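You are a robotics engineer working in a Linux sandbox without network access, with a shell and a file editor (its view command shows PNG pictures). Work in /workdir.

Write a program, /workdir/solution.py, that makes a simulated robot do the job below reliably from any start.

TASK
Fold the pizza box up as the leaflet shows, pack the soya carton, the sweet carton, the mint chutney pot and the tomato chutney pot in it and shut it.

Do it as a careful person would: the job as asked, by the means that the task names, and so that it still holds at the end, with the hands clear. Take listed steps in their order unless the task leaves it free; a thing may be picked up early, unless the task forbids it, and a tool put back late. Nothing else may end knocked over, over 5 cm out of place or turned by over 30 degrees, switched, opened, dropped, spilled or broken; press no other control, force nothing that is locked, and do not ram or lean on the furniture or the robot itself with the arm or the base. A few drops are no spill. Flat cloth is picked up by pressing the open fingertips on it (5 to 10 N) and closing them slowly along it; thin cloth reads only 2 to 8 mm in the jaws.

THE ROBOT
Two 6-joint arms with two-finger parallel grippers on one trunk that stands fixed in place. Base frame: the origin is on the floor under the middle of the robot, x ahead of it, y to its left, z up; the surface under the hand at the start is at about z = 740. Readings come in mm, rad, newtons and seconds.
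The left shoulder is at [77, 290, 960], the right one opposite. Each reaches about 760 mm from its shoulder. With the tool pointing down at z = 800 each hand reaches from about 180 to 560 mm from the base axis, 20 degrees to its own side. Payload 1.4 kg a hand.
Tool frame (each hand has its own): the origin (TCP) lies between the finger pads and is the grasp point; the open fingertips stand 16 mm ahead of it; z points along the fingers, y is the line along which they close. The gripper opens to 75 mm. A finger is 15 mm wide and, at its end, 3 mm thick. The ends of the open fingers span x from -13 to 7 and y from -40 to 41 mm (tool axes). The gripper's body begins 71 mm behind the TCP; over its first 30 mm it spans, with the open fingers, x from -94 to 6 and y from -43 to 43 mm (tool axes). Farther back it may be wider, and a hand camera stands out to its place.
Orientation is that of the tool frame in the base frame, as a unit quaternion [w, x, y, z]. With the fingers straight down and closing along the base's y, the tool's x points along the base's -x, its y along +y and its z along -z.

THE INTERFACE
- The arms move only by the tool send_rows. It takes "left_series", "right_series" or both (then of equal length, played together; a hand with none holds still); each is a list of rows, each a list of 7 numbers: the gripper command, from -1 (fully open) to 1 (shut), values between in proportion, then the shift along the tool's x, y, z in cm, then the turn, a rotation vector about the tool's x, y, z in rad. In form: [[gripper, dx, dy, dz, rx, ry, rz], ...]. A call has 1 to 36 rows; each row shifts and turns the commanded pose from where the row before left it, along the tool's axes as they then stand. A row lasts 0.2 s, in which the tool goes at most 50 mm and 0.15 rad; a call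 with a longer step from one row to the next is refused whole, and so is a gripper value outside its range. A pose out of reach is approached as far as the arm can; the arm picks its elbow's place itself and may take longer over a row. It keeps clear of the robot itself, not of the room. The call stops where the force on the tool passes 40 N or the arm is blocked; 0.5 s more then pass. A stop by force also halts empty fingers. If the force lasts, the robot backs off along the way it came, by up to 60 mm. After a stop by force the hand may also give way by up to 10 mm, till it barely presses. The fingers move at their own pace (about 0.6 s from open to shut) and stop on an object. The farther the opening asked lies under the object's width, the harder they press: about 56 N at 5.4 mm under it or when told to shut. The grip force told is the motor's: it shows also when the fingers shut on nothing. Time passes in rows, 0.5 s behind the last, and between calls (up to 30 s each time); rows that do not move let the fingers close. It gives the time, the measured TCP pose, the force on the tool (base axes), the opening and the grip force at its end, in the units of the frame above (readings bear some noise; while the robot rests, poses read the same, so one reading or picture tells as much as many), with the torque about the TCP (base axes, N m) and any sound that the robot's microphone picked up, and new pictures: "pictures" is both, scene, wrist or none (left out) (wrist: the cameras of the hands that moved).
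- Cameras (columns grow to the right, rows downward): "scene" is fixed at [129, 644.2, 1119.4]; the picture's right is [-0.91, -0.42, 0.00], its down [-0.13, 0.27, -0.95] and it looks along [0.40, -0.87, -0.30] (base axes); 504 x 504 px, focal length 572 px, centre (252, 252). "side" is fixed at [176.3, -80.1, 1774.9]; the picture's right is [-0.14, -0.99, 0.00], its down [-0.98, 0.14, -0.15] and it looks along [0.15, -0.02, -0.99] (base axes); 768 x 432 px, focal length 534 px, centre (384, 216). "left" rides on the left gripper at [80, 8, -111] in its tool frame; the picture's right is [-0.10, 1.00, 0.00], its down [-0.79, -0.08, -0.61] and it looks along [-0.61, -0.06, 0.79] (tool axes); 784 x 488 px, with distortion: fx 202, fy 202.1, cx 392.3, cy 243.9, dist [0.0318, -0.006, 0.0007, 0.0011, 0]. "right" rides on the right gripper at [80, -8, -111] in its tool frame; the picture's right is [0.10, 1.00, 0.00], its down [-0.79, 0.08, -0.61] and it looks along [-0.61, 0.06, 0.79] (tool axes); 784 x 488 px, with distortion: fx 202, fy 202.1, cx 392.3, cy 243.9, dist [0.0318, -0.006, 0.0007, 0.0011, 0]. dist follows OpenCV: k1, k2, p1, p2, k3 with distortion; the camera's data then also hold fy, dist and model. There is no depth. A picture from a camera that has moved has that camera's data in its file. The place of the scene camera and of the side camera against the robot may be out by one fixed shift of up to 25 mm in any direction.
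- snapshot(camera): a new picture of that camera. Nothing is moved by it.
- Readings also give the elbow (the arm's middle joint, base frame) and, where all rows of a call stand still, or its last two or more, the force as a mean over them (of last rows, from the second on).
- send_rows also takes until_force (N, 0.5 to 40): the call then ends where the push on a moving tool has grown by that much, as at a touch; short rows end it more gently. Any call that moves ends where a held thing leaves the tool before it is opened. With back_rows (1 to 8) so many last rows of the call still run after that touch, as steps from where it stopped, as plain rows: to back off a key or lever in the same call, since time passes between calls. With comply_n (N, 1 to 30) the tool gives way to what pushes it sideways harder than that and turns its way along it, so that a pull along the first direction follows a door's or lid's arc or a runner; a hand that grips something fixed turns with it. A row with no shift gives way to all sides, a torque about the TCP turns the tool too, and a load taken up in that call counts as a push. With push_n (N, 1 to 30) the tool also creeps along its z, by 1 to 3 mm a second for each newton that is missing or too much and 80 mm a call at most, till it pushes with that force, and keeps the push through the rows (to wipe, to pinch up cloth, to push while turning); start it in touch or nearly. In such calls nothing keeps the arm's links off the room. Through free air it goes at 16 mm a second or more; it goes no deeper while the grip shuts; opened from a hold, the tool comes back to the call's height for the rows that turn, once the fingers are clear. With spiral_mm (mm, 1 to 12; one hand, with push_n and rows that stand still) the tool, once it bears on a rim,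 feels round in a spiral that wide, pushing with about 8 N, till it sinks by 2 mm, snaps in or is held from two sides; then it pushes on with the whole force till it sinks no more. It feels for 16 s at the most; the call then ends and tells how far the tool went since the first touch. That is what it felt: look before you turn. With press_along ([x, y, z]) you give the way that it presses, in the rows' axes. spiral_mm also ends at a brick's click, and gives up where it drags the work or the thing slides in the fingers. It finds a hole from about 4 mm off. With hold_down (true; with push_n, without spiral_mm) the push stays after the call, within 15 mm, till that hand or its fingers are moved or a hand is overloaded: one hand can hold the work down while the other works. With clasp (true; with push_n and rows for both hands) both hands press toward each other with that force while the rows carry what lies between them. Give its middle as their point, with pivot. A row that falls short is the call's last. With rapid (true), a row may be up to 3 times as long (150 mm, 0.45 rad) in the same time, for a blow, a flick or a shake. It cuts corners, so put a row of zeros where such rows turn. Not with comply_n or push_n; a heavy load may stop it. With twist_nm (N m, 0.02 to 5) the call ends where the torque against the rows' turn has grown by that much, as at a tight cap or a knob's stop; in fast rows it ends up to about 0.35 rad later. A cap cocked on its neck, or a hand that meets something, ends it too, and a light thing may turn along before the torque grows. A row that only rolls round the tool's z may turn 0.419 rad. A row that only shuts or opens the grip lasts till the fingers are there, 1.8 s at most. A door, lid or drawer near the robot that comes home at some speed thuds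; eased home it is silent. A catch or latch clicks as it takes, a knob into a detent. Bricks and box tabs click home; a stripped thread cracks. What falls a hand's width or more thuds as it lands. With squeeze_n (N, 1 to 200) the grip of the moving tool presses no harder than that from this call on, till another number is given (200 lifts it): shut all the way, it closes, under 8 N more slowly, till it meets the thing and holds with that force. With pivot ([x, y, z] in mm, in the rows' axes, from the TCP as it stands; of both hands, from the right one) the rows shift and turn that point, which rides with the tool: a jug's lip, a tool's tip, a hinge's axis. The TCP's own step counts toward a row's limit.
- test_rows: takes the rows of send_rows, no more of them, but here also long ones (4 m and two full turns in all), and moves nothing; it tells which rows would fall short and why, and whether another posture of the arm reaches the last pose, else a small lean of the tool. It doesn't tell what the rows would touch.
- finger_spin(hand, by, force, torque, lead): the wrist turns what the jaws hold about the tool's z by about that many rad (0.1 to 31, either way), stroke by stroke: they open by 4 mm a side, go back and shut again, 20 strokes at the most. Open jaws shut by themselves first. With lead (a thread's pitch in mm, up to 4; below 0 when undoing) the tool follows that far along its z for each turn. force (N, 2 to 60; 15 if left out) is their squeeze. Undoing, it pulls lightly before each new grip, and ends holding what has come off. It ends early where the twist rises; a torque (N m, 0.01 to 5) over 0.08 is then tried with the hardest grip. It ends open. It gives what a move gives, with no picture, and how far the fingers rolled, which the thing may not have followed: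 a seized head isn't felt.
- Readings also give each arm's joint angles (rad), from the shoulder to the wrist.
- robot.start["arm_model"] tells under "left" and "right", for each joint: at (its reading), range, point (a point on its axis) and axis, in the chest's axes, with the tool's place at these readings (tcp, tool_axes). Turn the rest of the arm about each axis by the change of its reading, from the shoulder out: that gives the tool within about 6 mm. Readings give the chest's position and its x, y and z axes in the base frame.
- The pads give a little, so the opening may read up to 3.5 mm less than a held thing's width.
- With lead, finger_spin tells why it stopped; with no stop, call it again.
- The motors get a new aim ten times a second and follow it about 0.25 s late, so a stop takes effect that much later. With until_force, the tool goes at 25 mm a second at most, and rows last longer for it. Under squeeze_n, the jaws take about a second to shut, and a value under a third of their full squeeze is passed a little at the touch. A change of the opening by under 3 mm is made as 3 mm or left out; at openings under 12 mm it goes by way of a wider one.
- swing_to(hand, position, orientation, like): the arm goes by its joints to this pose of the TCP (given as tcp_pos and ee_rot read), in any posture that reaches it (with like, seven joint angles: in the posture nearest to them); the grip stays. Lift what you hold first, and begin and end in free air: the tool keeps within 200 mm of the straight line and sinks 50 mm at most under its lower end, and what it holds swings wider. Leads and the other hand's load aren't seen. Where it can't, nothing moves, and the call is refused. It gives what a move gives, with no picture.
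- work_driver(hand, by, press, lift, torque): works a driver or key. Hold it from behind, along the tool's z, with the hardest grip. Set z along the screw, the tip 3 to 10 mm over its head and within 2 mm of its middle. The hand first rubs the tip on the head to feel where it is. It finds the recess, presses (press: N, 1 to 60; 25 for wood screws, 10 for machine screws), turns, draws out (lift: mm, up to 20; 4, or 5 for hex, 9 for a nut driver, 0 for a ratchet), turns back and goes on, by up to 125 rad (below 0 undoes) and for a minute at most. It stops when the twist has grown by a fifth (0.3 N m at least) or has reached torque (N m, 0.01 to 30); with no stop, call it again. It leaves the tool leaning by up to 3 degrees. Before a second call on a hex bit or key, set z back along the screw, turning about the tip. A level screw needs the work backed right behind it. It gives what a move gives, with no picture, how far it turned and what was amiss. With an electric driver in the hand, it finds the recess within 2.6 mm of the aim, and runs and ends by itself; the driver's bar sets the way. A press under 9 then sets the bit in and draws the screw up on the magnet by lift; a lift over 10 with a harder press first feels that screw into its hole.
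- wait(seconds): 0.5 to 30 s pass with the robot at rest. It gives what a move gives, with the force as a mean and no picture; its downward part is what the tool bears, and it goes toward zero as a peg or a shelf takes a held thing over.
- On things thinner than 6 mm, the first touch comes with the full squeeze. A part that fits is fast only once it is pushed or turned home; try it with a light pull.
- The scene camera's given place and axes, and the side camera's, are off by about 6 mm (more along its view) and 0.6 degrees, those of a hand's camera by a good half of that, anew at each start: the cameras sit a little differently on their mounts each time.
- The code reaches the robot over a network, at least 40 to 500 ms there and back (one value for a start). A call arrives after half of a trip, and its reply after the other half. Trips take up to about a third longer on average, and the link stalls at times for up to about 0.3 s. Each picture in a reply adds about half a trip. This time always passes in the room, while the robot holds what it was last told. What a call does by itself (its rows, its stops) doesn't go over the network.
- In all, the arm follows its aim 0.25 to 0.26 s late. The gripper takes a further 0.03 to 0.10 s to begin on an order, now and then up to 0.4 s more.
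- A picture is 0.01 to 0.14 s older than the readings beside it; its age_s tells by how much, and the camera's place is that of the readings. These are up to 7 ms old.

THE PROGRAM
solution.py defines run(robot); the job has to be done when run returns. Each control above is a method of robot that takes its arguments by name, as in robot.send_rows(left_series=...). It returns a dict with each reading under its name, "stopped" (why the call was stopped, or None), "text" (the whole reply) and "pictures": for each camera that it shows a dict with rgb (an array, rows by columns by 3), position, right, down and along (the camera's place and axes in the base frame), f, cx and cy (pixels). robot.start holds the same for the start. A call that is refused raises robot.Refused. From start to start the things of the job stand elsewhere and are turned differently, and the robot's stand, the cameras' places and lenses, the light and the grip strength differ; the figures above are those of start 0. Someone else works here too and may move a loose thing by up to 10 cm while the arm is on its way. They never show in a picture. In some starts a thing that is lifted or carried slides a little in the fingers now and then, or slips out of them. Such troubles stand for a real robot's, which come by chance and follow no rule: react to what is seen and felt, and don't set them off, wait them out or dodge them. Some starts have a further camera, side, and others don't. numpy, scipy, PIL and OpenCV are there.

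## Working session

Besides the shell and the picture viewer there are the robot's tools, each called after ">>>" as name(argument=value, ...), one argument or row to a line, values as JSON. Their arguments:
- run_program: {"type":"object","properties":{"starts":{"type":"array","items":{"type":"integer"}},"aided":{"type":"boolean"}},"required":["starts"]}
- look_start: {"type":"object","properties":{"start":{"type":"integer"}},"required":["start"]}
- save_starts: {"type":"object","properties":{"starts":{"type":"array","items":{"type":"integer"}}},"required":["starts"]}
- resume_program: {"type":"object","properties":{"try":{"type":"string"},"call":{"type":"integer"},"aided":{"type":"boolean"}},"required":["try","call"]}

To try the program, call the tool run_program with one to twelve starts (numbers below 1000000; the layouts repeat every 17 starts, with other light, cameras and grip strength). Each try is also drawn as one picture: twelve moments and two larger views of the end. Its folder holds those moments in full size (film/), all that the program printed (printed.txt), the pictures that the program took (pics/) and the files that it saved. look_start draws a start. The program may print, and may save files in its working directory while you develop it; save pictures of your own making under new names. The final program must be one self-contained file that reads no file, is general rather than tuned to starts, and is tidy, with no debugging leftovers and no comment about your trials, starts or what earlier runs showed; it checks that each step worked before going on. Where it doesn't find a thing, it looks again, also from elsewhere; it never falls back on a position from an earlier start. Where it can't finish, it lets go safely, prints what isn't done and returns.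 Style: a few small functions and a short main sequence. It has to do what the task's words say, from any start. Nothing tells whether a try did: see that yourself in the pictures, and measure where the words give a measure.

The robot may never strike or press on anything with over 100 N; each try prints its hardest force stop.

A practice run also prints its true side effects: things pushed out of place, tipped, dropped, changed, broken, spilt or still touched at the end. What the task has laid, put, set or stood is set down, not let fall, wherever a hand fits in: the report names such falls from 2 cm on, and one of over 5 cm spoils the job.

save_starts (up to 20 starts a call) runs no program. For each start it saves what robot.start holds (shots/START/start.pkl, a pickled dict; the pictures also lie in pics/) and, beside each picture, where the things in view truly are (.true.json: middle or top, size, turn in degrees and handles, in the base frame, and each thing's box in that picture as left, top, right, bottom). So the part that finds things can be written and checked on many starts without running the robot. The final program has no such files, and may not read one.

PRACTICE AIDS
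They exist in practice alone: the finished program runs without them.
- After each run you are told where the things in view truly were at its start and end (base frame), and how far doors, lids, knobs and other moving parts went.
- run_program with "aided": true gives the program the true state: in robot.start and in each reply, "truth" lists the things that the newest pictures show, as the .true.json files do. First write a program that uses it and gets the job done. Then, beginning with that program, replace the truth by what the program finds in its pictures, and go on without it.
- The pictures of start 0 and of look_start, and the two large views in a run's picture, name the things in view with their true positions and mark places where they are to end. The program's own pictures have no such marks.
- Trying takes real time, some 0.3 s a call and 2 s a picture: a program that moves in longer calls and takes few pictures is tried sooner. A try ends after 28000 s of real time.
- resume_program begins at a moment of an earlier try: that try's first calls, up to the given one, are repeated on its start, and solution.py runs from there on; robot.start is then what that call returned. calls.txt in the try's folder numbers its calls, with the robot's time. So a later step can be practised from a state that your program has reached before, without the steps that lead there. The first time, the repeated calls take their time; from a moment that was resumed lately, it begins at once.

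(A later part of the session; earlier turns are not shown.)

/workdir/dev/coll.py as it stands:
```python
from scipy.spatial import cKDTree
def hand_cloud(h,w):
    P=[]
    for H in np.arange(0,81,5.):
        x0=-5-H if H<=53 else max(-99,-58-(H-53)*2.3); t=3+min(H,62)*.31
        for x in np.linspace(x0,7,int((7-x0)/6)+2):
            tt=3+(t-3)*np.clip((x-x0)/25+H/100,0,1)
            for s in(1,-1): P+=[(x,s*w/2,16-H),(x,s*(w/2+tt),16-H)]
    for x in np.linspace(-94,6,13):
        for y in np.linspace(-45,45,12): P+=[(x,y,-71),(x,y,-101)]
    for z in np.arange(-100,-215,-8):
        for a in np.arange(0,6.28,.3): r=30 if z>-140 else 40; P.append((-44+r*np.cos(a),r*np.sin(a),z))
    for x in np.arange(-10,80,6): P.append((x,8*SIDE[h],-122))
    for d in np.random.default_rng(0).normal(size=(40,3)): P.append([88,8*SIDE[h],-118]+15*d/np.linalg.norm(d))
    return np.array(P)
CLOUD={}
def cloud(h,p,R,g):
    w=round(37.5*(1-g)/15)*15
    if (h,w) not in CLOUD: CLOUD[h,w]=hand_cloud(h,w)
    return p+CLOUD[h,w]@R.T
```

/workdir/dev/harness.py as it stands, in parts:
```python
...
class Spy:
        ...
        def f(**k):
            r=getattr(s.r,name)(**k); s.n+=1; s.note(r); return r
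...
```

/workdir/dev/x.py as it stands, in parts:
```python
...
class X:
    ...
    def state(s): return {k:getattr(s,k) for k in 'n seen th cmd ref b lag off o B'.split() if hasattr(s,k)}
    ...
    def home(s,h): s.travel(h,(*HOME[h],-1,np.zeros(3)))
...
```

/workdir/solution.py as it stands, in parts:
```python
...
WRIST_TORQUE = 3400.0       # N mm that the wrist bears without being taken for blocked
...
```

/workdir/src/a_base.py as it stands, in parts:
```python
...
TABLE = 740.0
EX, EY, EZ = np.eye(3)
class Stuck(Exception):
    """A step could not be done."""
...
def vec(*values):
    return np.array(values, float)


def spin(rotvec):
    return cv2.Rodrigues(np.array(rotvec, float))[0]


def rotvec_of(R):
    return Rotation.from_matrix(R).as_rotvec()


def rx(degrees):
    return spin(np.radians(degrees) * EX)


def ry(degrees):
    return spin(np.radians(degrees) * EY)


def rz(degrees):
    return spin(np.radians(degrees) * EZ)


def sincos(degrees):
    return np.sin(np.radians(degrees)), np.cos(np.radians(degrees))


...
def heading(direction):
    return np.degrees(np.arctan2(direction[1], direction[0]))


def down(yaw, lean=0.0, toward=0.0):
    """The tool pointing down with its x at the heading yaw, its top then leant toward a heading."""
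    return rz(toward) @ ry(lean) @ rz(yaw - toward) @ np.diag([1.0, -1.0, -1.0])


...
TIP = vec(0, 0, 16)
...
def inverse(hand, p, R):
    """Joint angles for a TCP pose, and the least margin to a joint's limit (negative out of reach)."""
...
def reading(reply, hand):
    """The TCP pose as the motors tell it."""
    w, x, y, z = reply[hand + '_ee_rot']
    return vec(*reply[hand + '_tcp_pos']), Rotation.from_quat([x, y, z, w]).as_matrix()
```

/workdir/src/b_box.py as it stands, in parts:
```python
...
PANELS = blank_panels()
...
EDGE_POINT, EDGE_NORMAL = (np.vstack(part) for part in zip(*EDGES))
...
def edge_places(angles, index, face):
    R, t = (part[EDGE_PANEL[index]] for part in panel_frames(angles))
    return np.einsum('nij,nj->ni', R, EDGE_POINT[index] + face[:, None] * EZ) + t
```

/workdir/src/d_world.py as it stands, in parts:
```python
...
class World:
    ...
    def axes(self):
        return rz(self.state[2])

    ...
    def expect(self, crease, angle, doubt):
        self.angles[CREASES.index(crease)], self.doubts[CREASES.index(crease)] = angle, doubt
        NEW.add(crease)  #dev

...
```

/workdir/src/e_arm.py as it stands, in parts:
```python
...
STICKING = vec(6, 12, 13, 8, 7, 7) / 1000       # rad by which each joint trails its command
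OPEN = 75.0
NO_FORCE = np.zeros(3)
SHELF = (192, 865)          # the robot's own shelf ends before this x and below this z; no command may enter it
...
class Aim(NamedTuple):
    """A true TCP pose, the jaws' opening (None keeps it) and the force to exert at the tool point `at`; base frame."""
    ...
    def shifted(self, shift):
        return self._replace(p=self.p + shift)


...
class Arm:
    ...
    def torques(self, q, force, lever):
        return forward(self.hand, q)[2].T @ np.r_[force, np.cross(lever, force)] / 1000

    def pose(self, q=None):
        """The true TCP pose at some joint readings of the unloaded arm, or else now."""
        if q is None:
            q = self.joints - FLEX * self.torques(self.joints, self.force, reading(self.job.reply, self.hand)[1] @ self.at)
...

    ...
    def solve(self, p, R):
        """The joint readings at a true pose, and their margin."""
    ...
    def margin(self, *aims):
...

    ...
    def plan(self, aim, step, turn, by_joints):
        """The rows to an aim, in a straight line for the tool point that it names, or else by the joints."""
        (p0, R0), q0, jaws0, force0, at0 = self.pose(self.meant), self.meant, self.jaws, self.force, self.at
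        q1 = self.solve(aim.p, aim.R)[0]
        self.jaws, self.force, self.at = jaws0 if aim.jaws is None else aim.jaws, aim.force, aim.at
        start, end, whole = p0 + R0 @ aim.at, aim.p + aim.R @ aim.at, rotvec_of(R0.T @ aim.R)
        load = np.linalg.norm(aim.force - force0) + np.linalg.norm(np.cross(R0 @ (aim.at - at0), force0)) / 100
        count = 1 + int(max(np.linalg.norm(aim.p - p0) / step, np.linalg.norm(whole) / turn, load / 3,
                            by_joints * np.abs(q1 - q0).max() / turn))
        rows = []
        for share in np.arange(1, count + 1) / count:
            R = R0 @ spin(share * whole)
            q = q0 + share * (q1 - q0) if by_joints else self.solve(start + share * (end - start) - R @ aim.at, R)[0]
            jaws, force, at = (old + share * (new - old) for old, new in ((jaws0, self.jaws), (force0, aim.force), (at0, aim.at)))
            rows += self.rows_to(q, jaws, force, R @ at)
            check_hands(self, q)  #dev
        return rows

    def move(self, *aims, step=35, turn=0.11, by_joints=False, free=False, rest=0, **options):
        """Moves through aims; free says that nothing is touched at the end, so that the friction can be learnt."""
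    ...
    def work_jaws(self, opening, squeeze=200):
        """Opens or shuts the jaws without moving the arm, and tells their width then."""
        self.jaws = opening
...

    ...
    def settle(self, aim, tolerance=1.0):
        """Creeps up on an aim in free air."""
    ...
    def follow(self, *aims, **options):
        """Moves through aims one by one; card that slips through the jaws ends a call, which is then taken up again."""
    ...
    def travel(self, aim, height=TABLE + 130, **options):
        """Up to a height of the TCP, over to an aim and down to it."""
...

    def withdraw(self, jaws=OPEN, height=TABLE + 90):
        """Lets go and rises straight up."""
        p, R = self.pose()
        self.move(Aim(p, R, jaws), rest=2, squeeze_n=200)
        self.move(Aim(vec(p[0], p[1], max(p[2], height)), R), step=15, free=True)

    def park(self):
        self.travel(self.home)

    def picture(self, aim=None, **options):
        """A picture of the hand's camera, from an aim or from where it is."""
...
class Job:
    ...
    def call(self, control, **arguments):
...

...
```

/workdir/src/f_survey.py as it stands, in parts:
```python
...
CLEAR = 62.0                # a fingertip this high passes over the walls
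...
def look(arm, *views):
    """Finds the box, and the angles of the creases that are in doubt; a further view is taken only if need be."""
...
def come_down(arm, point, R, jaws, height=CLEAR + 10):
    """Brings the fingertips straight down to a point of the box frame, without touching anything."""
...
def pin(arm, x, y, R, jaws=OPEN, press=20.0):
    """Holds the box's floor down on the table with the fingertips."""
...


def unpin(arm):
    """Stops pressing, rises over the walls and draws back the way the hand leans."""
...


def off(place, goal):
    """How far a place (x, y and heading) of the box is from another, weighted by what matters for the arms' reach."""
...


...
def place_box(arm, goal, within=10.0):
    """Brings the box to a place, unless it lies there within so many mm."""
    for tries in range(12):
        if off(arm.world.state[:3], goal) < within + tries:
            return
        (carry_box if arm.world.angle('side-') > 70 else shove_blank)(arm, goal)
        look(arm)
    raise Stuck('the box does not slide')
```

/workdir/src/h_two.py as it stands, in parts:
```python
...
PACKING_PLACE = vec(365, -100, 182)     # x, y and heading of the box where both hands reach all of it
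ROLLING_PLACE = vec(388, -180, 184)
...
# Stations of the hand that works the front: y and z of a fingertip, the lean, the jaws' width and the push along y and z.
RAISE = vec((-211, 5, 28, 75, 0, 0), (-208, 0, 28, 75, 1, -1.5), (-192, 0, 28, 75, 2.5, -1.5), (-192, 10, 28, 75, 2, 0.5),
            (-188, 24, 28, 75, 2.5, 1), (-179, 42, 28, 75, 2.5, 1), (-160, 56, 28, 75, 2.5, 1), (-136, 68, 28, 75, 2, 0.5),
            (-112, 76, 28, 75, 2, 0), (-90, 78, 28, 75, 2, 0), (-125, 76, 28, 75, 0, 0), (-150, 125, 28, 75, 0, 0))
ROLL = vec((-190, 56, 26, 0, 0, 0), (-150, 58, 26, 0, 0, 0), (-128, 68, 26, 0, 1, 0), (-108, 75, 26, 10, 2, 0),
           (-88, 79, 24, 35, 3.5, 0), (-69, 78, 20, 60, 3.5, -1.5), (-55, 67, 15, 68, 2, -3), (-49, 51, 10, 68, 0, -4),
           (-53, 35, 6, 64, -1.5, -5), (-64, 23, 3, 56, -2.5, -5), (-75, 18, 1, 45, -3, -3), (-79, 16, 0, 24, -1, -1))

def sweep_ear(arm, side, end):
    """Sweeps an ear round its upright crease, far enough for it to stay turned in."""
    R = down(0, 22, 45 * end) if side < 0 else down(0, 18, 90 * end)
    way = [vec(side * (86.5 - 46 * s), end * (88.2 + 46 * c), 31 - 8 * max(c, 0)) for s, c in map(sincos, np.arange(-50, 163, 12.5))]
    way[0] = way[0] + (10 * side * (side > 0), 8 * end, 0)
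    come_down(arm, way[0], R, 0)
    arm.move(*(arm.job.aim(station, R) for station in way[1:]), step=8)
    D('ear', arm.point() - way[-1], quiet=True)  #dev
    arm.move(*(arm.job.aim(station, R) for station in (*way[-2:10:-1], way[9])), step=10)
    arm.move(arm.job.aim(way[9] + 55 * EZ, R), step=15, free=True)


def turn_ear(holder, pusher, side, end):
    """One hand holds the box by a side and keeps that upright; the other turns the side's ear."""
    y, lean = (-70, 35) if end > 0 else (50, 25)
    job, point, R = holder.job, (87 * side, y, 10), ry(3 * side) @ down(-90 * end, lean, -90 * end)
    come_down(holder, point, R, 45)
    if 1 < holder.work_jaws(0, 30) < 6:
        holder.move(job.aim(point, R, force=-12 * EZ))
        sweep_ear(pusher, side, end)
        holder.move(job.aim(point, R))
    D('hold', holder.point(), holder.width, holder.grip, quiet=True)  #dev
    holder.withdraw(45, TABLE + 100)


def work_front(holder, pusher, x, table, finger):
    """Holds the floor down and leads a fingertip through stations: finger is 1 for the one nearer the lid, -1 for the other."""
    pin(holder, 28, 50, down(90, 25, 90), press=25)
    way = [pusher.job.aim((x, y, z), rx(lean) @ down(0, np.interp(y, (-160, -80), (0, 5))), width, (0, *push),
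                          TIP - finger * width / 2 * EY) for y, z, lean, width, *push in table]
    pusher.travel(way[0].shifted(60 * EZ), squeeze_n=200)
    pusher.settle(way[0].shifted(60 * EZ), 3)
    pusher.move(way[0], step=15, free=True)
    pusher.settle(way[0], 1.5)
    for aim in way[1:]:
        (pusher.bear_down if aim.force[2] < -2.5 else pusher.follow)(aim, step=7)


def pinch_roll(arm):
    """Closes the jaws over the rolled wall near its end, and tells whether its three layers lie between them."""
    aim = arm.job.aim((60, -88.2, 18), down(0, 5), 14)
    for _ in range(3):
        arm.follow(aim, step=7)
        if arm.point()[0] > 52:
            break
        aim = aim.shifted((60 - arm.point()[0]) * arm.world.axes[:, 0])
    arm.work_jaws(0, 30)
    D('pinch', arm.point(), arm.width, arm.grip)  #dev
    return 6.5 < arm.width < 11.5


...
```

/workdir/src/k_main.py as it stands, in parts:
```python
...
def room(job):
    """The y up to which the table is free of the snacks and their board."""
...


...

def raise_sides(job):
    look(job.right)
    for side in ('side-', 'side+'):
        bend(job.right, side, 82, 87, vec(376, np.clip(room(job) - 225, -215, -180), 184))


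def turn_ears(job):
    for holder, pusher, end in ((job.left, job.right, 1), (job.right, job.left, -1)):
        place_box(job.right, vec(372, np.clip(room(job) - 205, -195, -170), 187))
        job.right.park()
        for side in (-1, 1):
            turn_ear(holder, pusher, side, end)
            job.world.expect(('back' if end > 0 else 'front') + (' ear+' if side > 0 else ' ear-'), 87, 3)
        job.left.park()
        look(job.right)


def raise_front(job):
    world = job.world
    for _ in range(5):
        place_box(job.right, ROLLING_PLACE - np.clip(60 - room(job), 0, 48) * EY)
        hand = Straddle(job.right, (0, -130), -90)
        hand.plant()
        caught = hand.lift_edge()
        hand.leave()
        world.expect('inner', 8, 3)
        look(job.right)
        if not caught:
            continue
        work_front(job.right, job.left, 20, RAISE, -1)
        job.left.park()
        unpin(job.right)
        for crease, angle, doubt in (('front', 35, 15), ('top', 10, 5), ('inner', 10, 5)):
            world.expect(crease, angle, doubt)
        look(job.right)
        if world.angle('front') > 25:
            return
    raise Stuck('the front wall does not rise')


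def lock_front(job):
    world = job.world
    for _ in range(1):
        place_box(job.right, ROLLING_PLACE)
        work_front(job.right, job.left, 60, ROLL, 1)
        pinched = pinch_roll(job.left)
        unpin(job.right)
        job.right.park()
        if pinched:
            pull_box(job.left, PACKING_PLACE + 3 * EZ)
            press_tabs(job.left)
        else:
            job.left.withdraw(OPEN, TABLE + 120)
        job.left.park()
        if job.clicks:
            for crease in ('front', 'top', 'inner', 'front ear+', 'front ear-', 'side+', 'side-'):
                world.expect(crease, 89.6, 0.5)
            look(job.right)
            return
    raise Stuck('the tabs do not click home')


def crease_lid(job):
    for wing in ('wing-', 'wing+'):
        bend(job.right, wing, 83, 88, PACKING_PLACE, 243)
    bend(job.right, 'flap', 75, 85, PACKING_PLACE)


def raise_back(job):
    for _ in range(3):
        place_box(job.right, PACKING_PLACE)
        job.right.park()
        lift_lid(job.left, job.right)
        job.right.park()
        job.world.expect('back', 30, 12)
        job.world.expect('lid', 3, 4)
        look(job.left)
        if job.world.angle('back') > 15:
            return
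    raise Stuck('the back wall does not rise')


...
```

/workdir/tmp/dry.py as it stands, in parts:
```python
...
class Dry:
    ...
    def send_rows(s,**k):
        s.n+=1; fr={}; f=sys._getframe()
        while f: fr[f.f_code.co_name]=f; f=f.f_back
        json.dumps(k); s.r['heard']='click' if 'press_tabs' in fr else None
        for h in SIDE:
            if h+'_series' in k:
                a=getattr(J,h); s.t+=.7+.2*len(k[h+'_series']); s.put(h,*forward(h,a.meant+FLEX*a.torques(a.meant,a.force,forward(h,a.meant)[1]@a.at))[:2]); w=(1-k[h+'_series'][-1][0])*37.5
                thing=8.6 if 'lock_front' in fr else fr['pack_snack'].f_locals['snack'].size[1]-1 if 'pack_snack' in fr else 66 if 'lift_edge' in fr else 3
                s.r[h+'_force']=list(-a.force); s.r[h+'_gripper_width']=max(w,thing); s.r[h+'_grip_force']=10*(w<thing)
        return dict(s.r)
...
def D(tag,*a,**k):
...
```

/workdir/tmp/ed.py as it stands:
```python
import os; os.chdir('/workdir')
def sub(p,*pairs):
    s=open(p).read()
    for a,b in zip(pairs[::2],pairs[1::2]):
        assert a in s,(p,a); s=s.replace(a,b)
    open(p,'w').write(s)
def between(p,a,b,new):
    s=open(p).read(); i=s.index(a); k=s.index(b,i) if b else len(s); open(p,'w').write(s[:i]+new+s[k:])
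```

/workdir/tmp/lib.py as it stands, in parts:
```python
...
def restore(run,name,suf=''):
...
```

View /workdir/tmp/a.png

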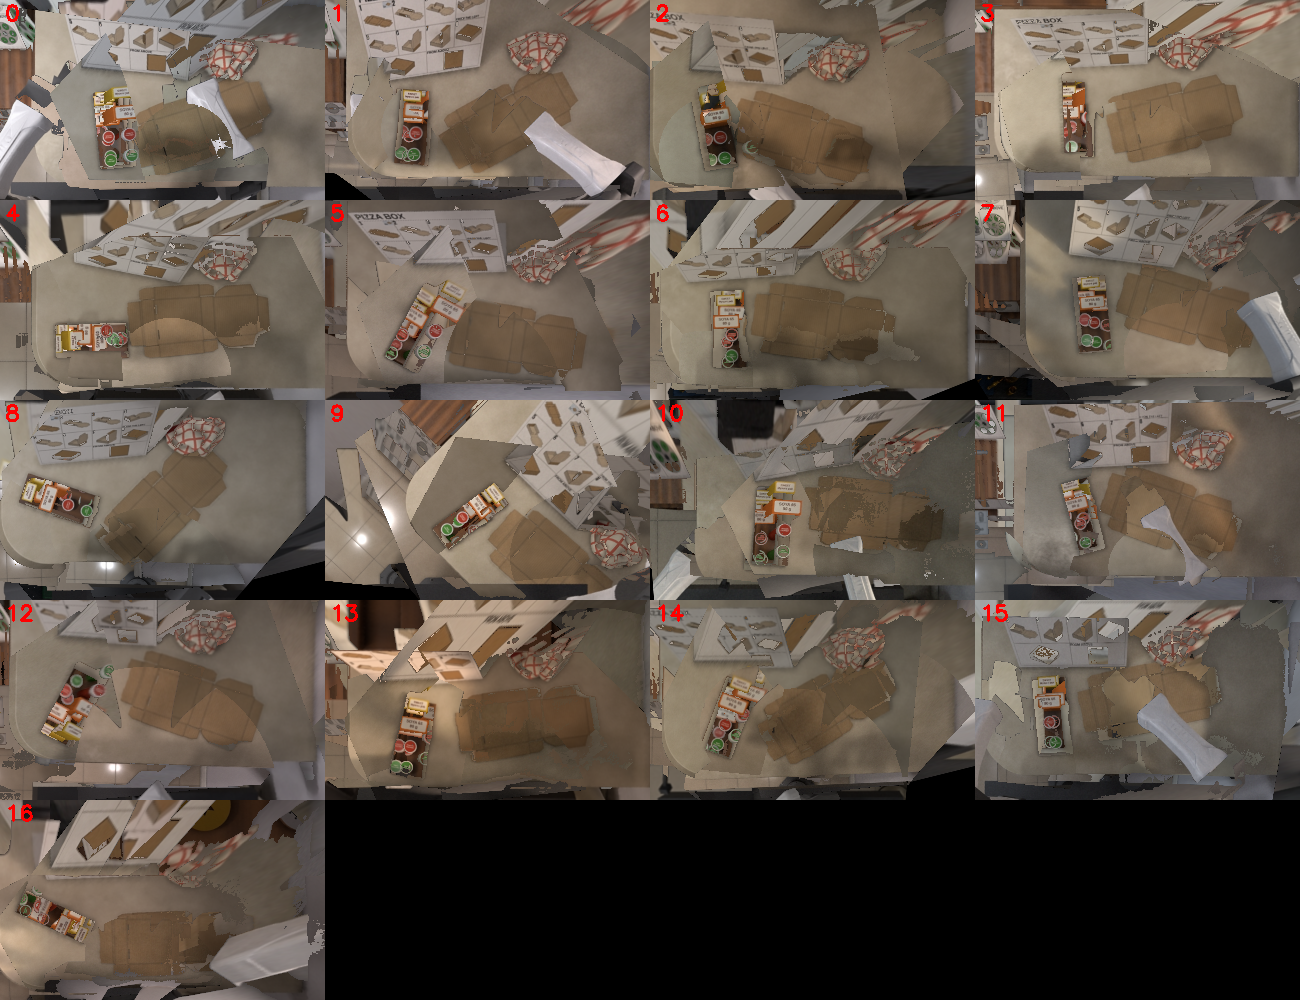

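```bash
cd /workdir && cp -r src tmp/src_ctx8 && cat > src/g_fold.py <<'E'
# ---------------------------------------------------------------- creasing

class Straddle:
    """A hand over a level crease, with its inner finger over the card and its outer finger at the panel's edge.

    Places are given by how far they lie outside the crease and above the table. A positive lean raises the outer finger.
    """

    def __init__(self, arm, crease, along):
        panel = PANELS[crease]
        self.arm, self.out, self.length = arm, panel.out, (panel.outline @ panel.out[:2]).max() - panel.at
        self.hinge, self.pitch = panel.at * panel.out + along * EY, 22 * abs(panel.out[0])
        self.sense = min((1, -1), key=lambda s: abs(arm.solve(*arm.job.aim(self.hinge, down(heading(self.out) + 90 * s))[:2])[0][5]))

    def aim(self, finger, out, up, lean, width, push=(0, 0), jaws=None):
        """The aim that has the tip of the outer (1) or inner (-1) finger at a place and pushes outward and upward with it."""
        across = rz(heading(self.out))
        R = across @ ry(-lean) @ across.T @ down(heading(self.out) + 90 * self.sense, self.pitch, 90)
        corner = TIP + vec(6 * np.sign(R[1, 0]) * (self.pitch > 0), finger * self.sense * width / 2, 0)
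        return self.arm.job.aim(self.hinge + out * self.out + up * EZ, R, jaws or width, push[0] * self.out + push[1] * EZ, corner)

    def stand(self, lean, width, jaws=None, drag=5.0):
        return self.aim(-1, self.length - 69, 2.5, lean, width, (-drag, -21), jaws)

    def station(self, angle, push=1.0):
        """The aim of the outer finger that holds the panel at an angle: by its edge, and from upright on by its face."""
        (s, c), radius = sincos(angle), self.length - 12
        place = (self.length * c, max(0.3, self.length * s - 12)) if angle < 90 else (radius * c + 1.5 * s, radius * s + 1.5 * (1 - c))
        lean, width, inward, upward = (np.interp(angle, (12, 30, 45, 70, 90, 160), values) for values in (
            (-7, -7, -5, 0, 2, 15), (62, 60, 56, 48, 44, 38), (5, 6, 5.5, 3.5, 3, 1), (-1.5, 1.5, 1.5, 1, 0, -2.5)))
        return self.aim(1, *place, lean, width, push * vec(-inward, upward))

    def ease(self):
        return self.arm.ease(self.stand(1, OPEN).shifted(CLEAR * EZ), self.stand(28, 60), self.station(12), self.station(160))

    def lean(self):
        R = self.arm.world.axes.T @ self.arm.pose()[1]
        return np.degrees(np.arcsin(self.sense * R[2, 1]))

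    def angle(self):
        """The panel's angle, while the outer fingertip presses on its face."""
        tip = self.arm.point(self.arm.at) - self.hinge
        return np.degrees(np.arctan2(tip[2] - 3, tip @ self.out)) % 360

    def descend(self, aim):
        high = aim._replace(p=vec(*aim.p[:2], TABLE + CLEAR + 20))
        self.arm.travel(high, height=0, squeeze_n=200)
        self.arm.settle(high, 3)
        self.arm.move(aim, step=15, free=True)
        self.arm.settle(aim, 1.5)

    def lift_edge(self):
        """Stands on the inner finger, takes the flat panel's edge with the very tip of the outer one and leans over with it."""
        arm, foot, jaws = self.arm, self.length - 69, self.length - 6
        self.descend(self.aim(-1, foot, 9, 1, OPEN))
        arm.move(self.aim(-1, foot, 0.5, 1, OPEN), self.stand(1, OPEN, drag=2), step=4)
        for lean in (-2.5, -3.3, -4.1, -5):
            arm.move(self.stand(lean, OPEN, drag=3))
            if self.lean() < -1.9:
                break
        for _ in range(2):
            arm.move(self.stand(lean, arm.width, jaws), squeeze_n=11, rest=1)
        for lean in (10, 20, 28):
            arm.follow(self.stand(lean, arm.width - 1, jaws), turn=0.05)
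        D('edge', self.lean(), arm.width, arm.grip)  #dev
        arm.follow(self.stand(8, OPEN, drag=0), self.aim(-1, foot, 7, -3, OPEN), squeeze_n=200)

    def fold_over(self, start, peak):
        """Sweeps the panel from where it rests to the peak angle and lets it spring back; tells the angle reached."""
        arm = self.arm
        arm.move(self.station(start, 0).shifted(arm.world.axes @ (4 * self.out)), step=6)
        arm.move(*(self.station(angle) for angle in (*np.arange(start, peak - 12, 10), peak - 8)), step=6)
        last = self.station(peak)
        for _ in range(6):
            if self.angle() > peak - 2:
                break
            arm.move(last)
            last = last._replace(force=last.force - np.clip((peak - self.angle()) / 10, 0.5, 2) * EZ)
        reached = self.angle()
        D('peak', reached, arm.point(arm.at) - self.hinge)  #dev
        arm.move(*(self.station(angle, 0) for angle in (135, 115, 95, 75)), self.aim(1, 20, CLEAR, 0, 48), step=12, free=True)
        return reached


def bend(holder, folder, crease, least, place):
    """One hand holds the card down; the other folds a panel over, till it rests at the least angle or more."""
    world, panel, peak = folder.world, PANELS[crease], 157
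    x, y = -20 * panel.out[0], 200 if panel.parent == 'lid' else -35
    for _ in range(6):
        rest = world.angle(crease)
        if rest > least:
            return
        if off(world.state[:3], place) > 35:
            holder.park()
            place_box(folder, place)
        hand = Straddle(folder, crease, (y + 58) * abs(panel.out[0]))
        folder.travel(hand.station(90, 0).shifted(vec(0, -40, 70)), height=0)
        pin(holder, x, y, rx(37) @ down(0, 10), 0, 19)
        if rest < 25:
            hand.lift_edge()
        else:
            hand.descend(hand.station(rest - 12, 0).shifted(world.axes @ (6 * panel.out) + 5 * EZ))
        world.expect(crease, 55, 22)
        reached = hand.fold_over(max(12, rest - 12), peak)
        unpin(holder)
        look(folder, hand.aim(1, -25, 100, 0, OPEN))
        if world.angle(crease) > 55:
            peak = np.clip(reached + 87 - world.angle(crease), 155, 170)
    raise Stuck(f'the {crease} panel does not stay up')


E
cat > tmp/e.py <<'E'
exec(open('/workdir/tmp/ed.py').read())
sub('src/e_arm.py',"OPEN = 75.0\n","WRIST_TORQUE = 3.3                              # N m that the wrist bears without being taken for blocked\nOPEN = 75.0\n",
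"""        q1 = self.solve(aim.p, aim.R)[0]
""","""        q1 = self.solve(aim.p, aim.R)[0]
        aim = aim._replace(force=aim.force / max(1, np.abs(self.torques(q1, aim.force, aim.R @ aim.at)[3:]).max() / WRIST_TORQUE))
""")
between('src/e_arm.py',"    def withdraw(","    def park(",'''    def withdraw(self, jaws=OPEN, height=TABLE + 90):
        """Lets go and rises straight up; the hand turns toward its posture at home only as far as its reach demands."""
        p, R = self.pose()
        self.meant = self.joints
        self.job.call('send_rows', **{self.hand + '_series': self.plan(Aim(p, R, jaws), 35, 0.11, False)}, squeeze_n=200)
        top, turn = vec(p[0], p[1], max(p[2], height)), rotvec_of(R.T @ self.home.R)
        ways = [Aim(top, R @ spin(share * turn)) for share in np.linspace(0, 0.5, 11)]
        self.move(max(ways, key=lambda way: min(self.margin(way), 0.03)), step=15, free=True)

''')
sub('src/f_survey.py',"if arm.world.angle('side-') > 70 else","if arm.world.angle('side-') > 60 else")
between('src/h_two.py',"def sweep_ear(","def pinch_roll(",'''def sweep_ear(arm, side, end):
    """Sweeps an ear round its upright crease, far enough for it to stay turned in."""
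    job, R = arm.job, down(0, 22, 45 * end) if side < 0 else down(0, 18, 90 * end)
    way = [vec(side * (86.5 - 46 * s), end * (88.2 + 46 * c), 31 - 8 * max(c, 0)) for s, c in map(sincos, np.arange(-50, 163, 12.5))]
    way[0] = way[0] + (10 * side * (side > 0), 8 * end, 0)
    come_down(arm, way[0], R, 0)
    arm.move(*(job.aim(station, R) for station in way[1:]), step=8)
    for push in (0.7, 1.4, 2.1):
        if side * (way[-1] - arm.point())[0] < 3:
            break
        arm.move(job.aim(way[-1], R, force=push * side * EX))
    D('ear', arm.point() - way[-1])  #dev
    arm.move(*(job.aim(station, R) for station in (*way[-2:10:-1], way[9])), step=10)
    arm.move(job.aim(way[9] + 55 * EZ, R), step=15, free=True)


def pinch_side(arm, side, end):
    """Pinches a side near the floor, leaning away from that end of the box; gives the aim that keeps the side upright."""
    y, lean = (-70, 35) if end > 0 else (50, 25)
    point, R = (87 * side, y, 10), ry(3 * side) @ down(-90 * end, lean, -90 * end)
    come_down(arm, point, R, 45)
    if not 1 < arm.work_jaws(0, 30) < 6:
        raise Stuck('the side is not in the jaws')
    return arm.job.aim(point, R)


def turn_ear(holder, pusher, side, end):
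    """One hand holds the box down by a side and keeps that upright; the other turns the side's ear."""
    hold = pinch_side(holder, side, end)
    holder.move(hold._replace(force=-12 * EZ))
    sweep_ear(pusher, side, end)
    holder.move(hold)
    holder.withdraw(45, TABLE + 100)


def front_stations(job, table, finger):
    """The aims for a table of stations: finger is 1 for the fingertip nearer the lid, -1 for the other."""
    return [job.aim((60, y, z), rx(lean) @ down(0, np.interp(y, (-160, -80), (0, 5))), width, (0, *push), TIP - finger * width / 2 * EY)
            for y, z, lean, width, *push in table]


def reach_down(arm, aim):
    arm.travel(aim.shifted(60 * EZ), squeeze_n=200)
    arm.settle(aim.shifted(60 * EZ), 3)
    arm.move(aim, step=15, free=True)
    arm.settle(aim, 1.5)


def lift_front(holder, pusher):
    """One hand tips the box up by a side, so that a finger of the other gets under the front and can sweep it upright."""
    job, hold = holder.job, pinch_side(holder, 1, -1)
    way = front_stations(job, RAISE, -1)
    reach_down(pusher, way[0])
    tipped = Aim(hold.p + job.world.axes @ vec(0, 2, 13), job.world.axes @ rx(-3) @ ry(3) @ job.world.axes.T @ hold.R)
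    holder.follow(tipped, step=5, free=True)
    holder.settle(tipped, 2)
    pusher.move(*way[1:3], step=7)
    D('under', pusher.point(pusher.at), holder.point())  #dev
    holder.follow(hold, hold._replace(force=-20 * EZ), step=4)
    D('down', pusher.point(pusher.at), holder.point())  #dev
    pusher.follow(*way[3:], step=7)
    holder.follow(hold)
    holder.withdraw(45, TABLE + 100)


def roll_front(arm):
    """Pushes the front wall upright and rolls its top and inner wall over the ears, down into the box."""
    way = front_stations(arm.job, ROLL, 1)
    reach_down(arm, way[0])
    for aim in way[1:]:
        (arm.bear_down if aim.force[2] < -2.5 else arm.follow)(aim, step=7)


''')
sub('src/h_two.py',"(-208, 0, 28, 75, 1, -1.5), (-192, 0, 28, 75, 2.5, -1.5), (-192, 10, 28, 75, 2, 0.5),\n            (-188, 24,","(-208, 0, 28, 75, 1, -1.5), (-188, 0, 28, 75, 1.5, -1), (-188, 10, 28, 75, 2.5, 0.5),\n            (-187, 24,",
 "    return 6.5 < arm.width < 11.5\n","    return 6.5 < arm.width < 11.5 and arm.point()[2] < 30\n")
between('src/k_main.py',"def raise_sides(","def turn_ears(",'''def raise_sides(job):
    look(job.right)
    for side in ('side-', 'side+'):
        bend(job.left, job.right, side, 79, vec(380, np.clip(room(job) - 225, -205, -180), 184))
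    job.left.park()


''')
between('src/k_main.py',"def raise_front(","def lock_front(",'''def raise_front(job):
    world = job.world
    for _ in range(3):
        place_box(job.right, ROLLING_PLACE - np.clip(60 - room(job), 0, 48) * EY)
        for crease, angle, doubt in (('front', 35, 15), ('top', 10, 5), ('inner', 10, 5)):
            world.expect(crease, angle, doubt)
        lift_front(job.right, job.left)
        job.left.park()
        look(job.right)
        if world.angle('front') > 25:
            return
    raise Stuck('the front wall does not rise')


''')
sub('src/k_main.py',"        work_front(job.right, job.left, 60, ROLL, 1)\n","        pin(job.right, 28, 50, down(90, 25, 90), press=22)\n        roll_front(job.left)\n")
between('src/k_main.py',"def crease_lid(","def raise_back(",'''def crease_lid(job):
    place_box(job.right, PACKING_PLACE, 16)
    for crease, least in (('wing-', 82), ('wing+', 82), ('flap', 75)):
        bend(job.left, job.right, crease, least, PACKING_PLACE)
    job.left.park()


''')
E
python3 tmp/e.py; cat > tmp/dry_more.py <<'E'
exec(open('dev/coll.py').read())
NEAR={}
def check_hands(arm,q):
    o=arm.job.left if arm.hand=='right' else arm.job.right; a,b=arm.pose(q),o.pose(o.meant); f=sys._getframe(); fr={}
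    while f: fr[f.f_code.co_name]=f; f=f.f_back
    key=(fr['bend'].f_locals['crease'] if 'bend' in fr else '')+' '+[n for n in fr if n not in('check_hands','plan','<listcomp>','move','follow','settle','bear_down')][0]
    d,m=NEAR.get(key,(99,9)); m=min(m,inverse(arm.hand,*arm.command)[1])
    if np.linalg.norm(a[0]-b[0])<330: d=min(d,cKDTree(cloud(o.hand,*b,1-o.jaws/37.5)).query(cloud(arm.hand,*a,1-arm.jaws/37.5),distance_upper_bound=60)[0].min())
    NEAR[key]=d,m
import atexit; atexit.register(lambda:print(' | '.join('%s %.0f %.2f'%(k,*v) for k,v in NEAR.items() if v[0]<25 or v[1]<0.06)))
E
time python3 tmp/dry.py 13 0
```

```text
11 25 | 57 122 | 118 268 | 148 326 | 180 386 | EXC Stuck('the left hand cannot reach [ 359. -292.  825.]') ['crease_lid:86', 'bend:98', 'pin:71', 'come_down:63', 'travel:202', 'move:135']
13
17 40 | 63 138 | 124 284 | 154 342 | EXC Stuck('the box does not slide') ['lock_front:63', 'place_box:161']
0
side- descend 13 0.58 | side- lift_edge 9 0.55 | side- fold_over 7 0.39 | side+ lift_edge 8 0.38 | side+ fold_over 8 0.30 |  sweep_ear 20 0.21 |  lift_front 15 0.30
real	0m20.531s
user	0m19.846s
sys	0m0.156s
```

```bash
cd /workdir && cat > tmp/r1.py <<'E'
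exec(open('/workdir/tmp/lib.py').read()); exec(open('dev/coll.py').read())
j=restore(75,'s0','start13'); W=j.world; W.state[3:]=0
W.state[:3]=365,-100,182
for X in(-20,20):
    for Y in(185,200):
        for tw in(-90,-78,-66):
          o=[]
          for lean in(37,42):
            for yaw in(0,20,-25):
                R=down(yaw,lean,tw); a=j.aim((X,Y,3),R,0)
                P=(cloud('left',a.p,a.R,1)-W.origin)@W.axes; over=P[(P[:,1]<92)&(P[:,1]>-92)&(abs(P[:,0])<92)&((abs(P[:,0])>80)|(P[:,1]>80))]
                o.append('%.2f %.2f z%.0f'%(j.left.margin(a),j.left.margin(a.shifted(60*EZ)),min(over[:,2],default=99)))
          print(X,Y,tw,' | '.join(o))
E
python3 tmp/r1.py
```

```text
-20 185 -90 -0.18 -0.19 z69 | -0.11 -0.12 z29 | -0.24 -0.26 z72 | -0.08 -0.09 z60 | -0.06 -0.06 z20 | -0.14 -0.15 z66
-20 185 -78 -0.07 -0.09 z69 | 0.01 -0.06 z38 | -0.13 -0.16 z63 | 0.04 0.03 z44 | 0.11 0.11 z29 | -0.06 -0.06 z54
-20 185 -66 -0.06 -0.06 z70 | 0.07 0.06 z47 | -0.07 -0.10 z52 | 0.12 0.11 z54 | 0.18 0.18 z39 | 0.05 0.03 z40
-20 200 -90 -0.26 -0.27 z97 | -0.18 -0.19 z29 | -0.32 -0.34 z69 | -0.16 -0.17 z60 | -0.10 -0.09 z20 | -0.22 -0.23 z61
-20 200 -78 -0.15 -0.17 z79 | -0.08 -0.09 z38 | -0.21 -0.24 z59 | -0.06 -0.06 z60 | 0.03 0.03 z29 | -0.10 -0.11 z48
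-20 200 -66 -0.09 -0.11 z93 | -0.06 -0.06 z49 | -0.16 -0.19 z55 | 0.03 0.02 z68 | 0.10 0.10 z41 | -0.06 -0.06 z40
20 185 -90 -0.06 -0.06 z74 | 0.05 0.04 z33 | -0.09 -0.11 z69 | 0.08 0.07 z69 | 0.14 0.15 z27 | 0.02 0.00 z59
20 185 -78 0.08 0.06 z69 | 0.15 0.14 z41 | 0.01 -0.06 z73 | 0.19 0.18 z44 | 0.26 0.26 z33 | 0.13 0.11 z68
20 185 -66 0.13 0.11 z70 | 0.21 0.19 z47 | 0.06 0.03 z76 | 0.25 0.24 z54 | 0.32 0.32 z39 | 0.19 0.17 z71
20 200 -90 -0.10 -0.12 z97 | -0.06 -0.06 z28 | -0.17 -0.19 z69 | -0.06 -0.06 z60 | 0.06 0.07 z18 | -0.06 -0.08 z59
20 200 -78 -0.06 -0.06 z79 | 0.07 0.06 z38 | -0.07 -0.10 z119 | 0.11 0.10 z60 | 0.17 0.17 z29 | 0.05 0.03 z63
20 200 -66 0.05 0.02 z93 | 0.12 0.11 z49 | -0.06 -0.06 z130 | 0.17 0.15 z68 | 0.24 0.23 z41 | 0.10 0.08 z115
```

```bash
cd /workdir && cat > tmp/r1.py <<'E'
exec(open('/workdir/tmp/lib.py').read()); exec(open('dev/coll.py').read())
j=restore(75,'s0','start13'); W=j.world; W.state[3:]=0
W.state[:3]=365,-100,182
wall=np.array([(x,y,52) for x in(-88,88) for y in range(-92,90,3)]+[(s*x,89+(86-x)*.2,53) for s in(1,-1) for x in range(28,88,3)]+[(x,-88,52) for x in range(-88,88,3)],float)
body=np.array([(x,y,z) for x in np.linspace(-94,6,26) for y in np.linspace(-44,44,23) for z in np.linspace(-71,-101,8)])
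for X in(-15,15):
    for Y in(185,200):
        for tw in(-75,-62):
          o=[]
          for lean in(40,45):
            for yaw in(0,-30,-62,-80):
                R=down(yaw,lean,tw); a=j.aim((X,Y,3),R,0)
                P=(np.vstack([cloud('left',a.p,a.R,1),a.p+body@a.R.T])-W.origin)@W.axes
                o.append('%.2f d%.0f y%.0f'%(j.left.margin(a,a.shifted(60*EZ)),cKDTree(P).query(wall)[0].min(),P[P[:,2]>70,1].max()-Y))
          print(X,Y,tw,' | '.join(o))
E
python3 tmp/r1.py
```

```text
-15 185 -75 0.03 d1 y-18 | -0.06 d2 y10 | -0.07 d11 y28 | -0.06 d25 y33 | 0.15 d1 y-26 | 0.08 d2 y-1 | 0.06 d4 y18 | 0.08 d17 y24
-15 185 -62 0.08 d5 y-12 | -0.06 d2 y15 | -0.06 d16 y35 | -0.06 d29 y41 | 0.21 d3 y-19 | 0.13 d4 y5 | 0.09 d10 y25 | 0.10 d22 y32
-15 200 -75 -0.06 d4 y-18 | -0.14 d1 y10 | -0.16 d23 y28 | -0.14 d36 y33 | 0.06 d0 y-26 | -0.06 d2 y-1 | -0.06 d14 y18 | -0.06 d27 y24
-15 200 -62 -0.06 d10 y-12 | -0.09 d3 y15 | -0.13 d21 y35 | -0.12 d33 y41 | 0.12 d4 y-19 | 0.04 d1 y5 | 0.00 d22 y25 | 0.01 d29 y32
15 185 -75 0.14 d2 y-18 | 0.05 d8 y10 | 0.02 d7 y28 | 0.04 d27 y33 | 0.26 d2 y-26 | 0.18 d4 y-1 | 0.16 d14 y18 | 0.17 d19 y24
15 185 -62 0.18 d1 y-12 | 0.09 d4 y15 | 0.04 d4 y35 | 0.05 d21 y41 | 0.31 d1 y-19 | 0.22 d2 y5 | 0.18 d3 y25 | 0.18 d23 y32
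15 200 -75 0.05 d2 y-18 | -0.06 d8 y10 | -0.06 d7 y28 | -0.06 d34 y33 | 0.17 d1 y-26 | 0.09 d4 y-1 | 0.07 d14 y18 | 0.08 d30 y24
15 200 -62 0.09 d8 y-12 | -0.06 d11 y15 | -0.06 d4 y35 | -0.06 d21 y41 | 0.22 d1 y-19 | 0.13 d3 y5 | 0.09 d3 y25 | 0.09 d23 y32
```

```bash
cd /workdir && cat > tmp/e.py <<'E'
exec(open('/workdir/tmp/ed.py').read())
sub('src/g_fold.py',"class Straddle:",'''# For each level crease: where one hand holds the card down, and where along the crease the other one works.
HOLDS = {'side-': (20, -38, 30), 'side+': (-20, -38, 30), 'wing-': (20, 190, 258), 'wing+': (-12, 186, 258), 'flap': (25, 188, -35)}


class Straddle:''',
"self.hinge, self.pitch = panel.at * panel.out + along * EY, 22 * abs(panel.out[0])","self.hinge, self.pitch = panel.at * panel.out + along * np.abs(np.cross(panel.out, EZ)), 28 * abs(panel.out[0])",
"(-7, -7, -5, 0, 2, 15), (62, 60, 56, 48, 44, 38)","(-7, -7, -6, -4, -2, 0), (62, 60, 56, 46, 38, 28)",
"    x, y = -20 * panel.out[0], 200 if panel.parent == 'lid' else -35\n","    x, y, along = HOLDS[crease]\n",
"Straddle(folder, crease, (y + 58) * abs(panel.out[0]))","Straddle(folder, crease, along)",
"pin(holder, x, y, rx(37) @ down(0, 10), 0, 19)","pin(holder, x, y, down(-80, 47, -70) if panel.parent == 'lid' else rx(37) @ down(0, 10), 0, 20)")
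sub('tmp/dry.py',"thing=8.6 if 'lock_front' in fr else","thing=8.6 if 'lock_front' in fr and 'carry_box' not in fr else")
E
python3 tmp/e.py; cat >> tmp/dry_more.py <<'E'
_ch=check_hands; BODY=np.array([(x,y,z) for x in np.linspace(-94,6,14) for y in np.linspace(-44,44,12) for z in (-71,-86,-101)]+[(88,0,-118)]); WALL={}
def check_hands(arm,q):
    _ch(arm,q); W=arm.world; p,R=arm.pose(q); P=(p+BODY@R.T-W.origin)@W.axes; P[-1,2]-=15
    if P[:,2].min()<75:
        f=sys._getframe(); fr={}
        while f: fr[f.f_code.co_name]=f; f=f.f_back
        key=(fr['bend'].f_locals['crease'] if 'bend' in fr else '')+' '+arm.hand[0]+[n for n in fr if n not in('check_hands','plan','<listcomp>','move','follow','settle','bear_down','come_down','travel')][0]
        E=edge_places(W.angles,np.arange(len(EDGE_POINT)),np.zeros(len(EDGE_POINT))); WALL[key]=min(WALL.get(key,99),cKDTree(E).query(P)[0].min(),P[:,2].min())
atexit.register(lambda:print('WALL',' | '.join('%s %.0f'%kv for kv in WALL.items() if kv[1]<18)))
E
time python3 tmp/dry.py 13 0
```

```text
11 25 | 57 121 | 118 267 | 148 324 | 180 385 | EXC Stopped('the left hand fell short') ['crease_lid:86', 'bend:102', 'pin:72', 'move:151']
13
17 40 | 63 136 | 124 283 | 154 341 | 193 415 | EXC Stopped('the left hand fell short') ['crease_lid:86', 'bend:102', 'pin:72', 'move:151']
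0
WALL side+ lpin 8 | side+ lunpin 10 |  lpress_tabs 4 | wing- lpin 14
 sweep_ear 20 0.21 |  lift_front 15 0.30
real	0m21.827s
user	0m21.095s
sys	0m0.215s
```

```bash
cd /workdir && cat > dev/x1.py <<'E'
def experiment(j):
    a=j.left; R=down(-80,47,-70); Y=100
    come_down(a,(0,Y,12),R,0)
    for f in(0,6,9,12,15,18,21,12,0):
        rows=a.plan(j.aim((0,Y,2.5),R,force=-f*EZ),4,.11,False); r=j.call('send_rows',left_series=rows)
        p,Rr=reading(r,'left'); D(f,a.force[2],a.point(),'F',vec(*r['left_force']),'off',np.linalg.norm(a.command[0]-p),np.degrees(np.linalg.norm(rotvec_of(Rr.T@a.command[1]))))
    rows=a.plan(j.aim((0,Y,40),R),10,.11,False); r=j.call('send_rows',left_series=rows); D('up',a.point())
E
./mk x1 75 s0 start13
```

```text
075_start13 25
```

>>> resume_program(
  try="075_start13",
  call=25,
  aided=true,
)

```text
start 13: the program ran to its end; ended at 110 s after 16 calls; force stops 0; side effects: none; picture: runs/076_start13/film.png
truly, at the start (base frame, mm): pizza box middle [392.0, -180.0, 741.0], turned -172.0 degrees; soya carton middle [381.0, 186.0, 764.0], turned -101.0 degrees; pizza box inside top [393.0, -182.0, 743.0], turned -172.0 degrees; sweet carton middle [459.0, 171.0, 760.0], turned -101.0 degrees; mint chutney pot middle [231.0, 216.0, 763.0], turned -101.0 degrees; tomato chutney pot middle [305.0, 201.0, 763.0], turned -101.0 degrees; snack board middle [344.0, 194.0, 744.0], turned -101.0 degrees; pizza box right front ear middle [266.0, -79.0, 741.0], turned to -0.0 degrees (shut 90.0, open 0.0); pizza box right side middle [282.0, -195.0, 741.0], turned to 0.0 degrees (shut 90.0, open 0.0); pizza box inner wall middle [369.0, -9.0, 741.0], turned to 0.0 degrees (shut 90.0, open 0.0); pizza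 box front wall middle [376.0, -64.0, 741.0], turned to -0.0 degrees (shut 90.0, open 0.0); pizza box wall top middle [373.0, -36.0, 741.0], turned to -0.0 degrees (shut 90.0, open 0.0); pizza box right back ear middle [298.0, -310.0, 741.0], turned to 0.0 degrees (shut 90.0, open 0.0); pizza box left front ear middle [487.0, -48.0, 741.0], turned to -0.0 degrees (shut 90.0, open 0.0); pizza box back wall middle [408.0, -296.0, 741.0], turned to -0.0 degrees (shut 90.0, open 0.0); pizza box left side middle [503.0, -165.0, 741.0], turned to 0.0 degrees (shut 90.0, open 0.0)
truly, at the end (base frame, mm): pizza box middle [393.0, -181.0, 742.0], turned -172.0 degrees; soya carton middle [381.0, 186.0, 764.0], turned -101.0 degrees; pizza box inside top [393.0, -182.0, 743.0], turned -172.0 degrees; sweet carton middle [459.0, 171.0, 760.0], turned -101.0 degrees; mint chutney pot middle [231.0, 216.0, 763.0], turned -101.0 degrees; tomato chutney pot middle [305.0, 201.0, 763.0], turned -101.0 degrees; pizza box back wall middle [409.0, -296.0, 742.0], turned to -0.0 degrees (shut 90.0, open 0.0); pizza box right back ear middle [298.0, -311.0, 742.0], turned to 0.0 degrees (shut 90.0, open 0.0); pizza box left back ear middle [519.0, -281.0, 742.0], turned to 0.0 degrees (shut 90.0, open 0.0); pizza box right side middle [282.0, -196.0, 742.0], turned to 0.0 degrees (shut 90.0, open 0.0); pizza box lid middle [424.0, -407.0, 741.0], turned to 0.0 degrees (shut 90.0, open 0.0); pizza box left side middle [503.0, -165.0, 742.0], turned to 0.0 degrees (shut 90.0, open 0.0); pizza box right lid wing middle [324.0, -424.0, 742.0], turned to 0.0 degrees (shut 90.0, open 0.0); pizza box left lid wing middle [525.0, -396.0, 742.0], turned to 0.0 degrees (shut 90.0, open 0.0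); pizza box front wall middle [377.0, -65.0, 741.0], turned to 0.0 degrees (shut 90.0, open 0.0); pizza box right front ear middle [266.0, -80.0, 742.0], turned to 0.0 degrees (shut 90.0, open 0.0)
truly, parts that move: pizza box right front ear turns from 90 (shut) to 0 (open) degrees: -0 at the start, -0 to -0 on the way, 0 at the end; pizza box right side turns from 90 (shut) to 0 (open) degrees: 0 at the start, 0 to 0 on the way, 0 at the end; pizza box inner wall turns from 90 (shut) to 0 (open) degrees: 0 at the start, 0 to 0 on the way, 0 at the end; pizza box front wall turns from 90 (shut) to 0 (open) degrees: -0 at the start, -0 to -0 on the way, 0 at the end; pizza box wall top turns from 90 (shut) to 0 (open) degrees: -0 at the start, -0 to -0 on the way, -0 at the end; pizza box right back ear turns from 90 (shut) to 0 (open) degrees: 0 at the start, 0 to 0 on the way, 0 at the end; pizza box left front ear turns from 90 (shut) to 0 (open) degrees: -0 at the start, -0 to -0 on the way, -0 at the end; pizza box back wall turns from 90 (shut) to 0 (open) degrees: -0 at the start, -0 to -0 on the way, -0 at the end
```

```bash
cd /workdir && ./pr
```

```text
runs/076_start13
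32 0 0.0 [  0.9 101.1   8. ] F [-2.   4.6  2.6] off 15.1 0.9 
33 6 -6.0 [  1.  103.   10.4] F [ 0.6 -1.4  8.5] off 83.5 11.4 
34 9 -9.0 [  0.4 104.   11.5] F [ 0.4 -1.4 11.5] off 117.2 16.5 
35 12 -12.0 [  1.3 103.9  11.5] F [-1.7  3.1 16.9] off 148.5 21.5 
36 15 -15.0 [  1.2 104.4  12.5] F [-3.   5.1 18.7] off 180.5 26.6 
37 18 -18.0 [  2.6 104.3  11.4] F [-1.2  0.6 21. ] off 209.3 31.5 
38 21 -20.8 [  2.4 104.8  12.6] F [ 1.1 -1.5 24.6] off 237.7 36.1 
39 12 -12.0 [  1.7 103.8  11.4] F [ 1.3 -0.9 15.4] off 148.3 21.5 
40 0 0.0 [  0.7 101.9   8.1] F [-0.6  2.2  2. ] off 15.3 1.2 
41 up [  0.1 100.5  38. ] 
41 end t=110 
```

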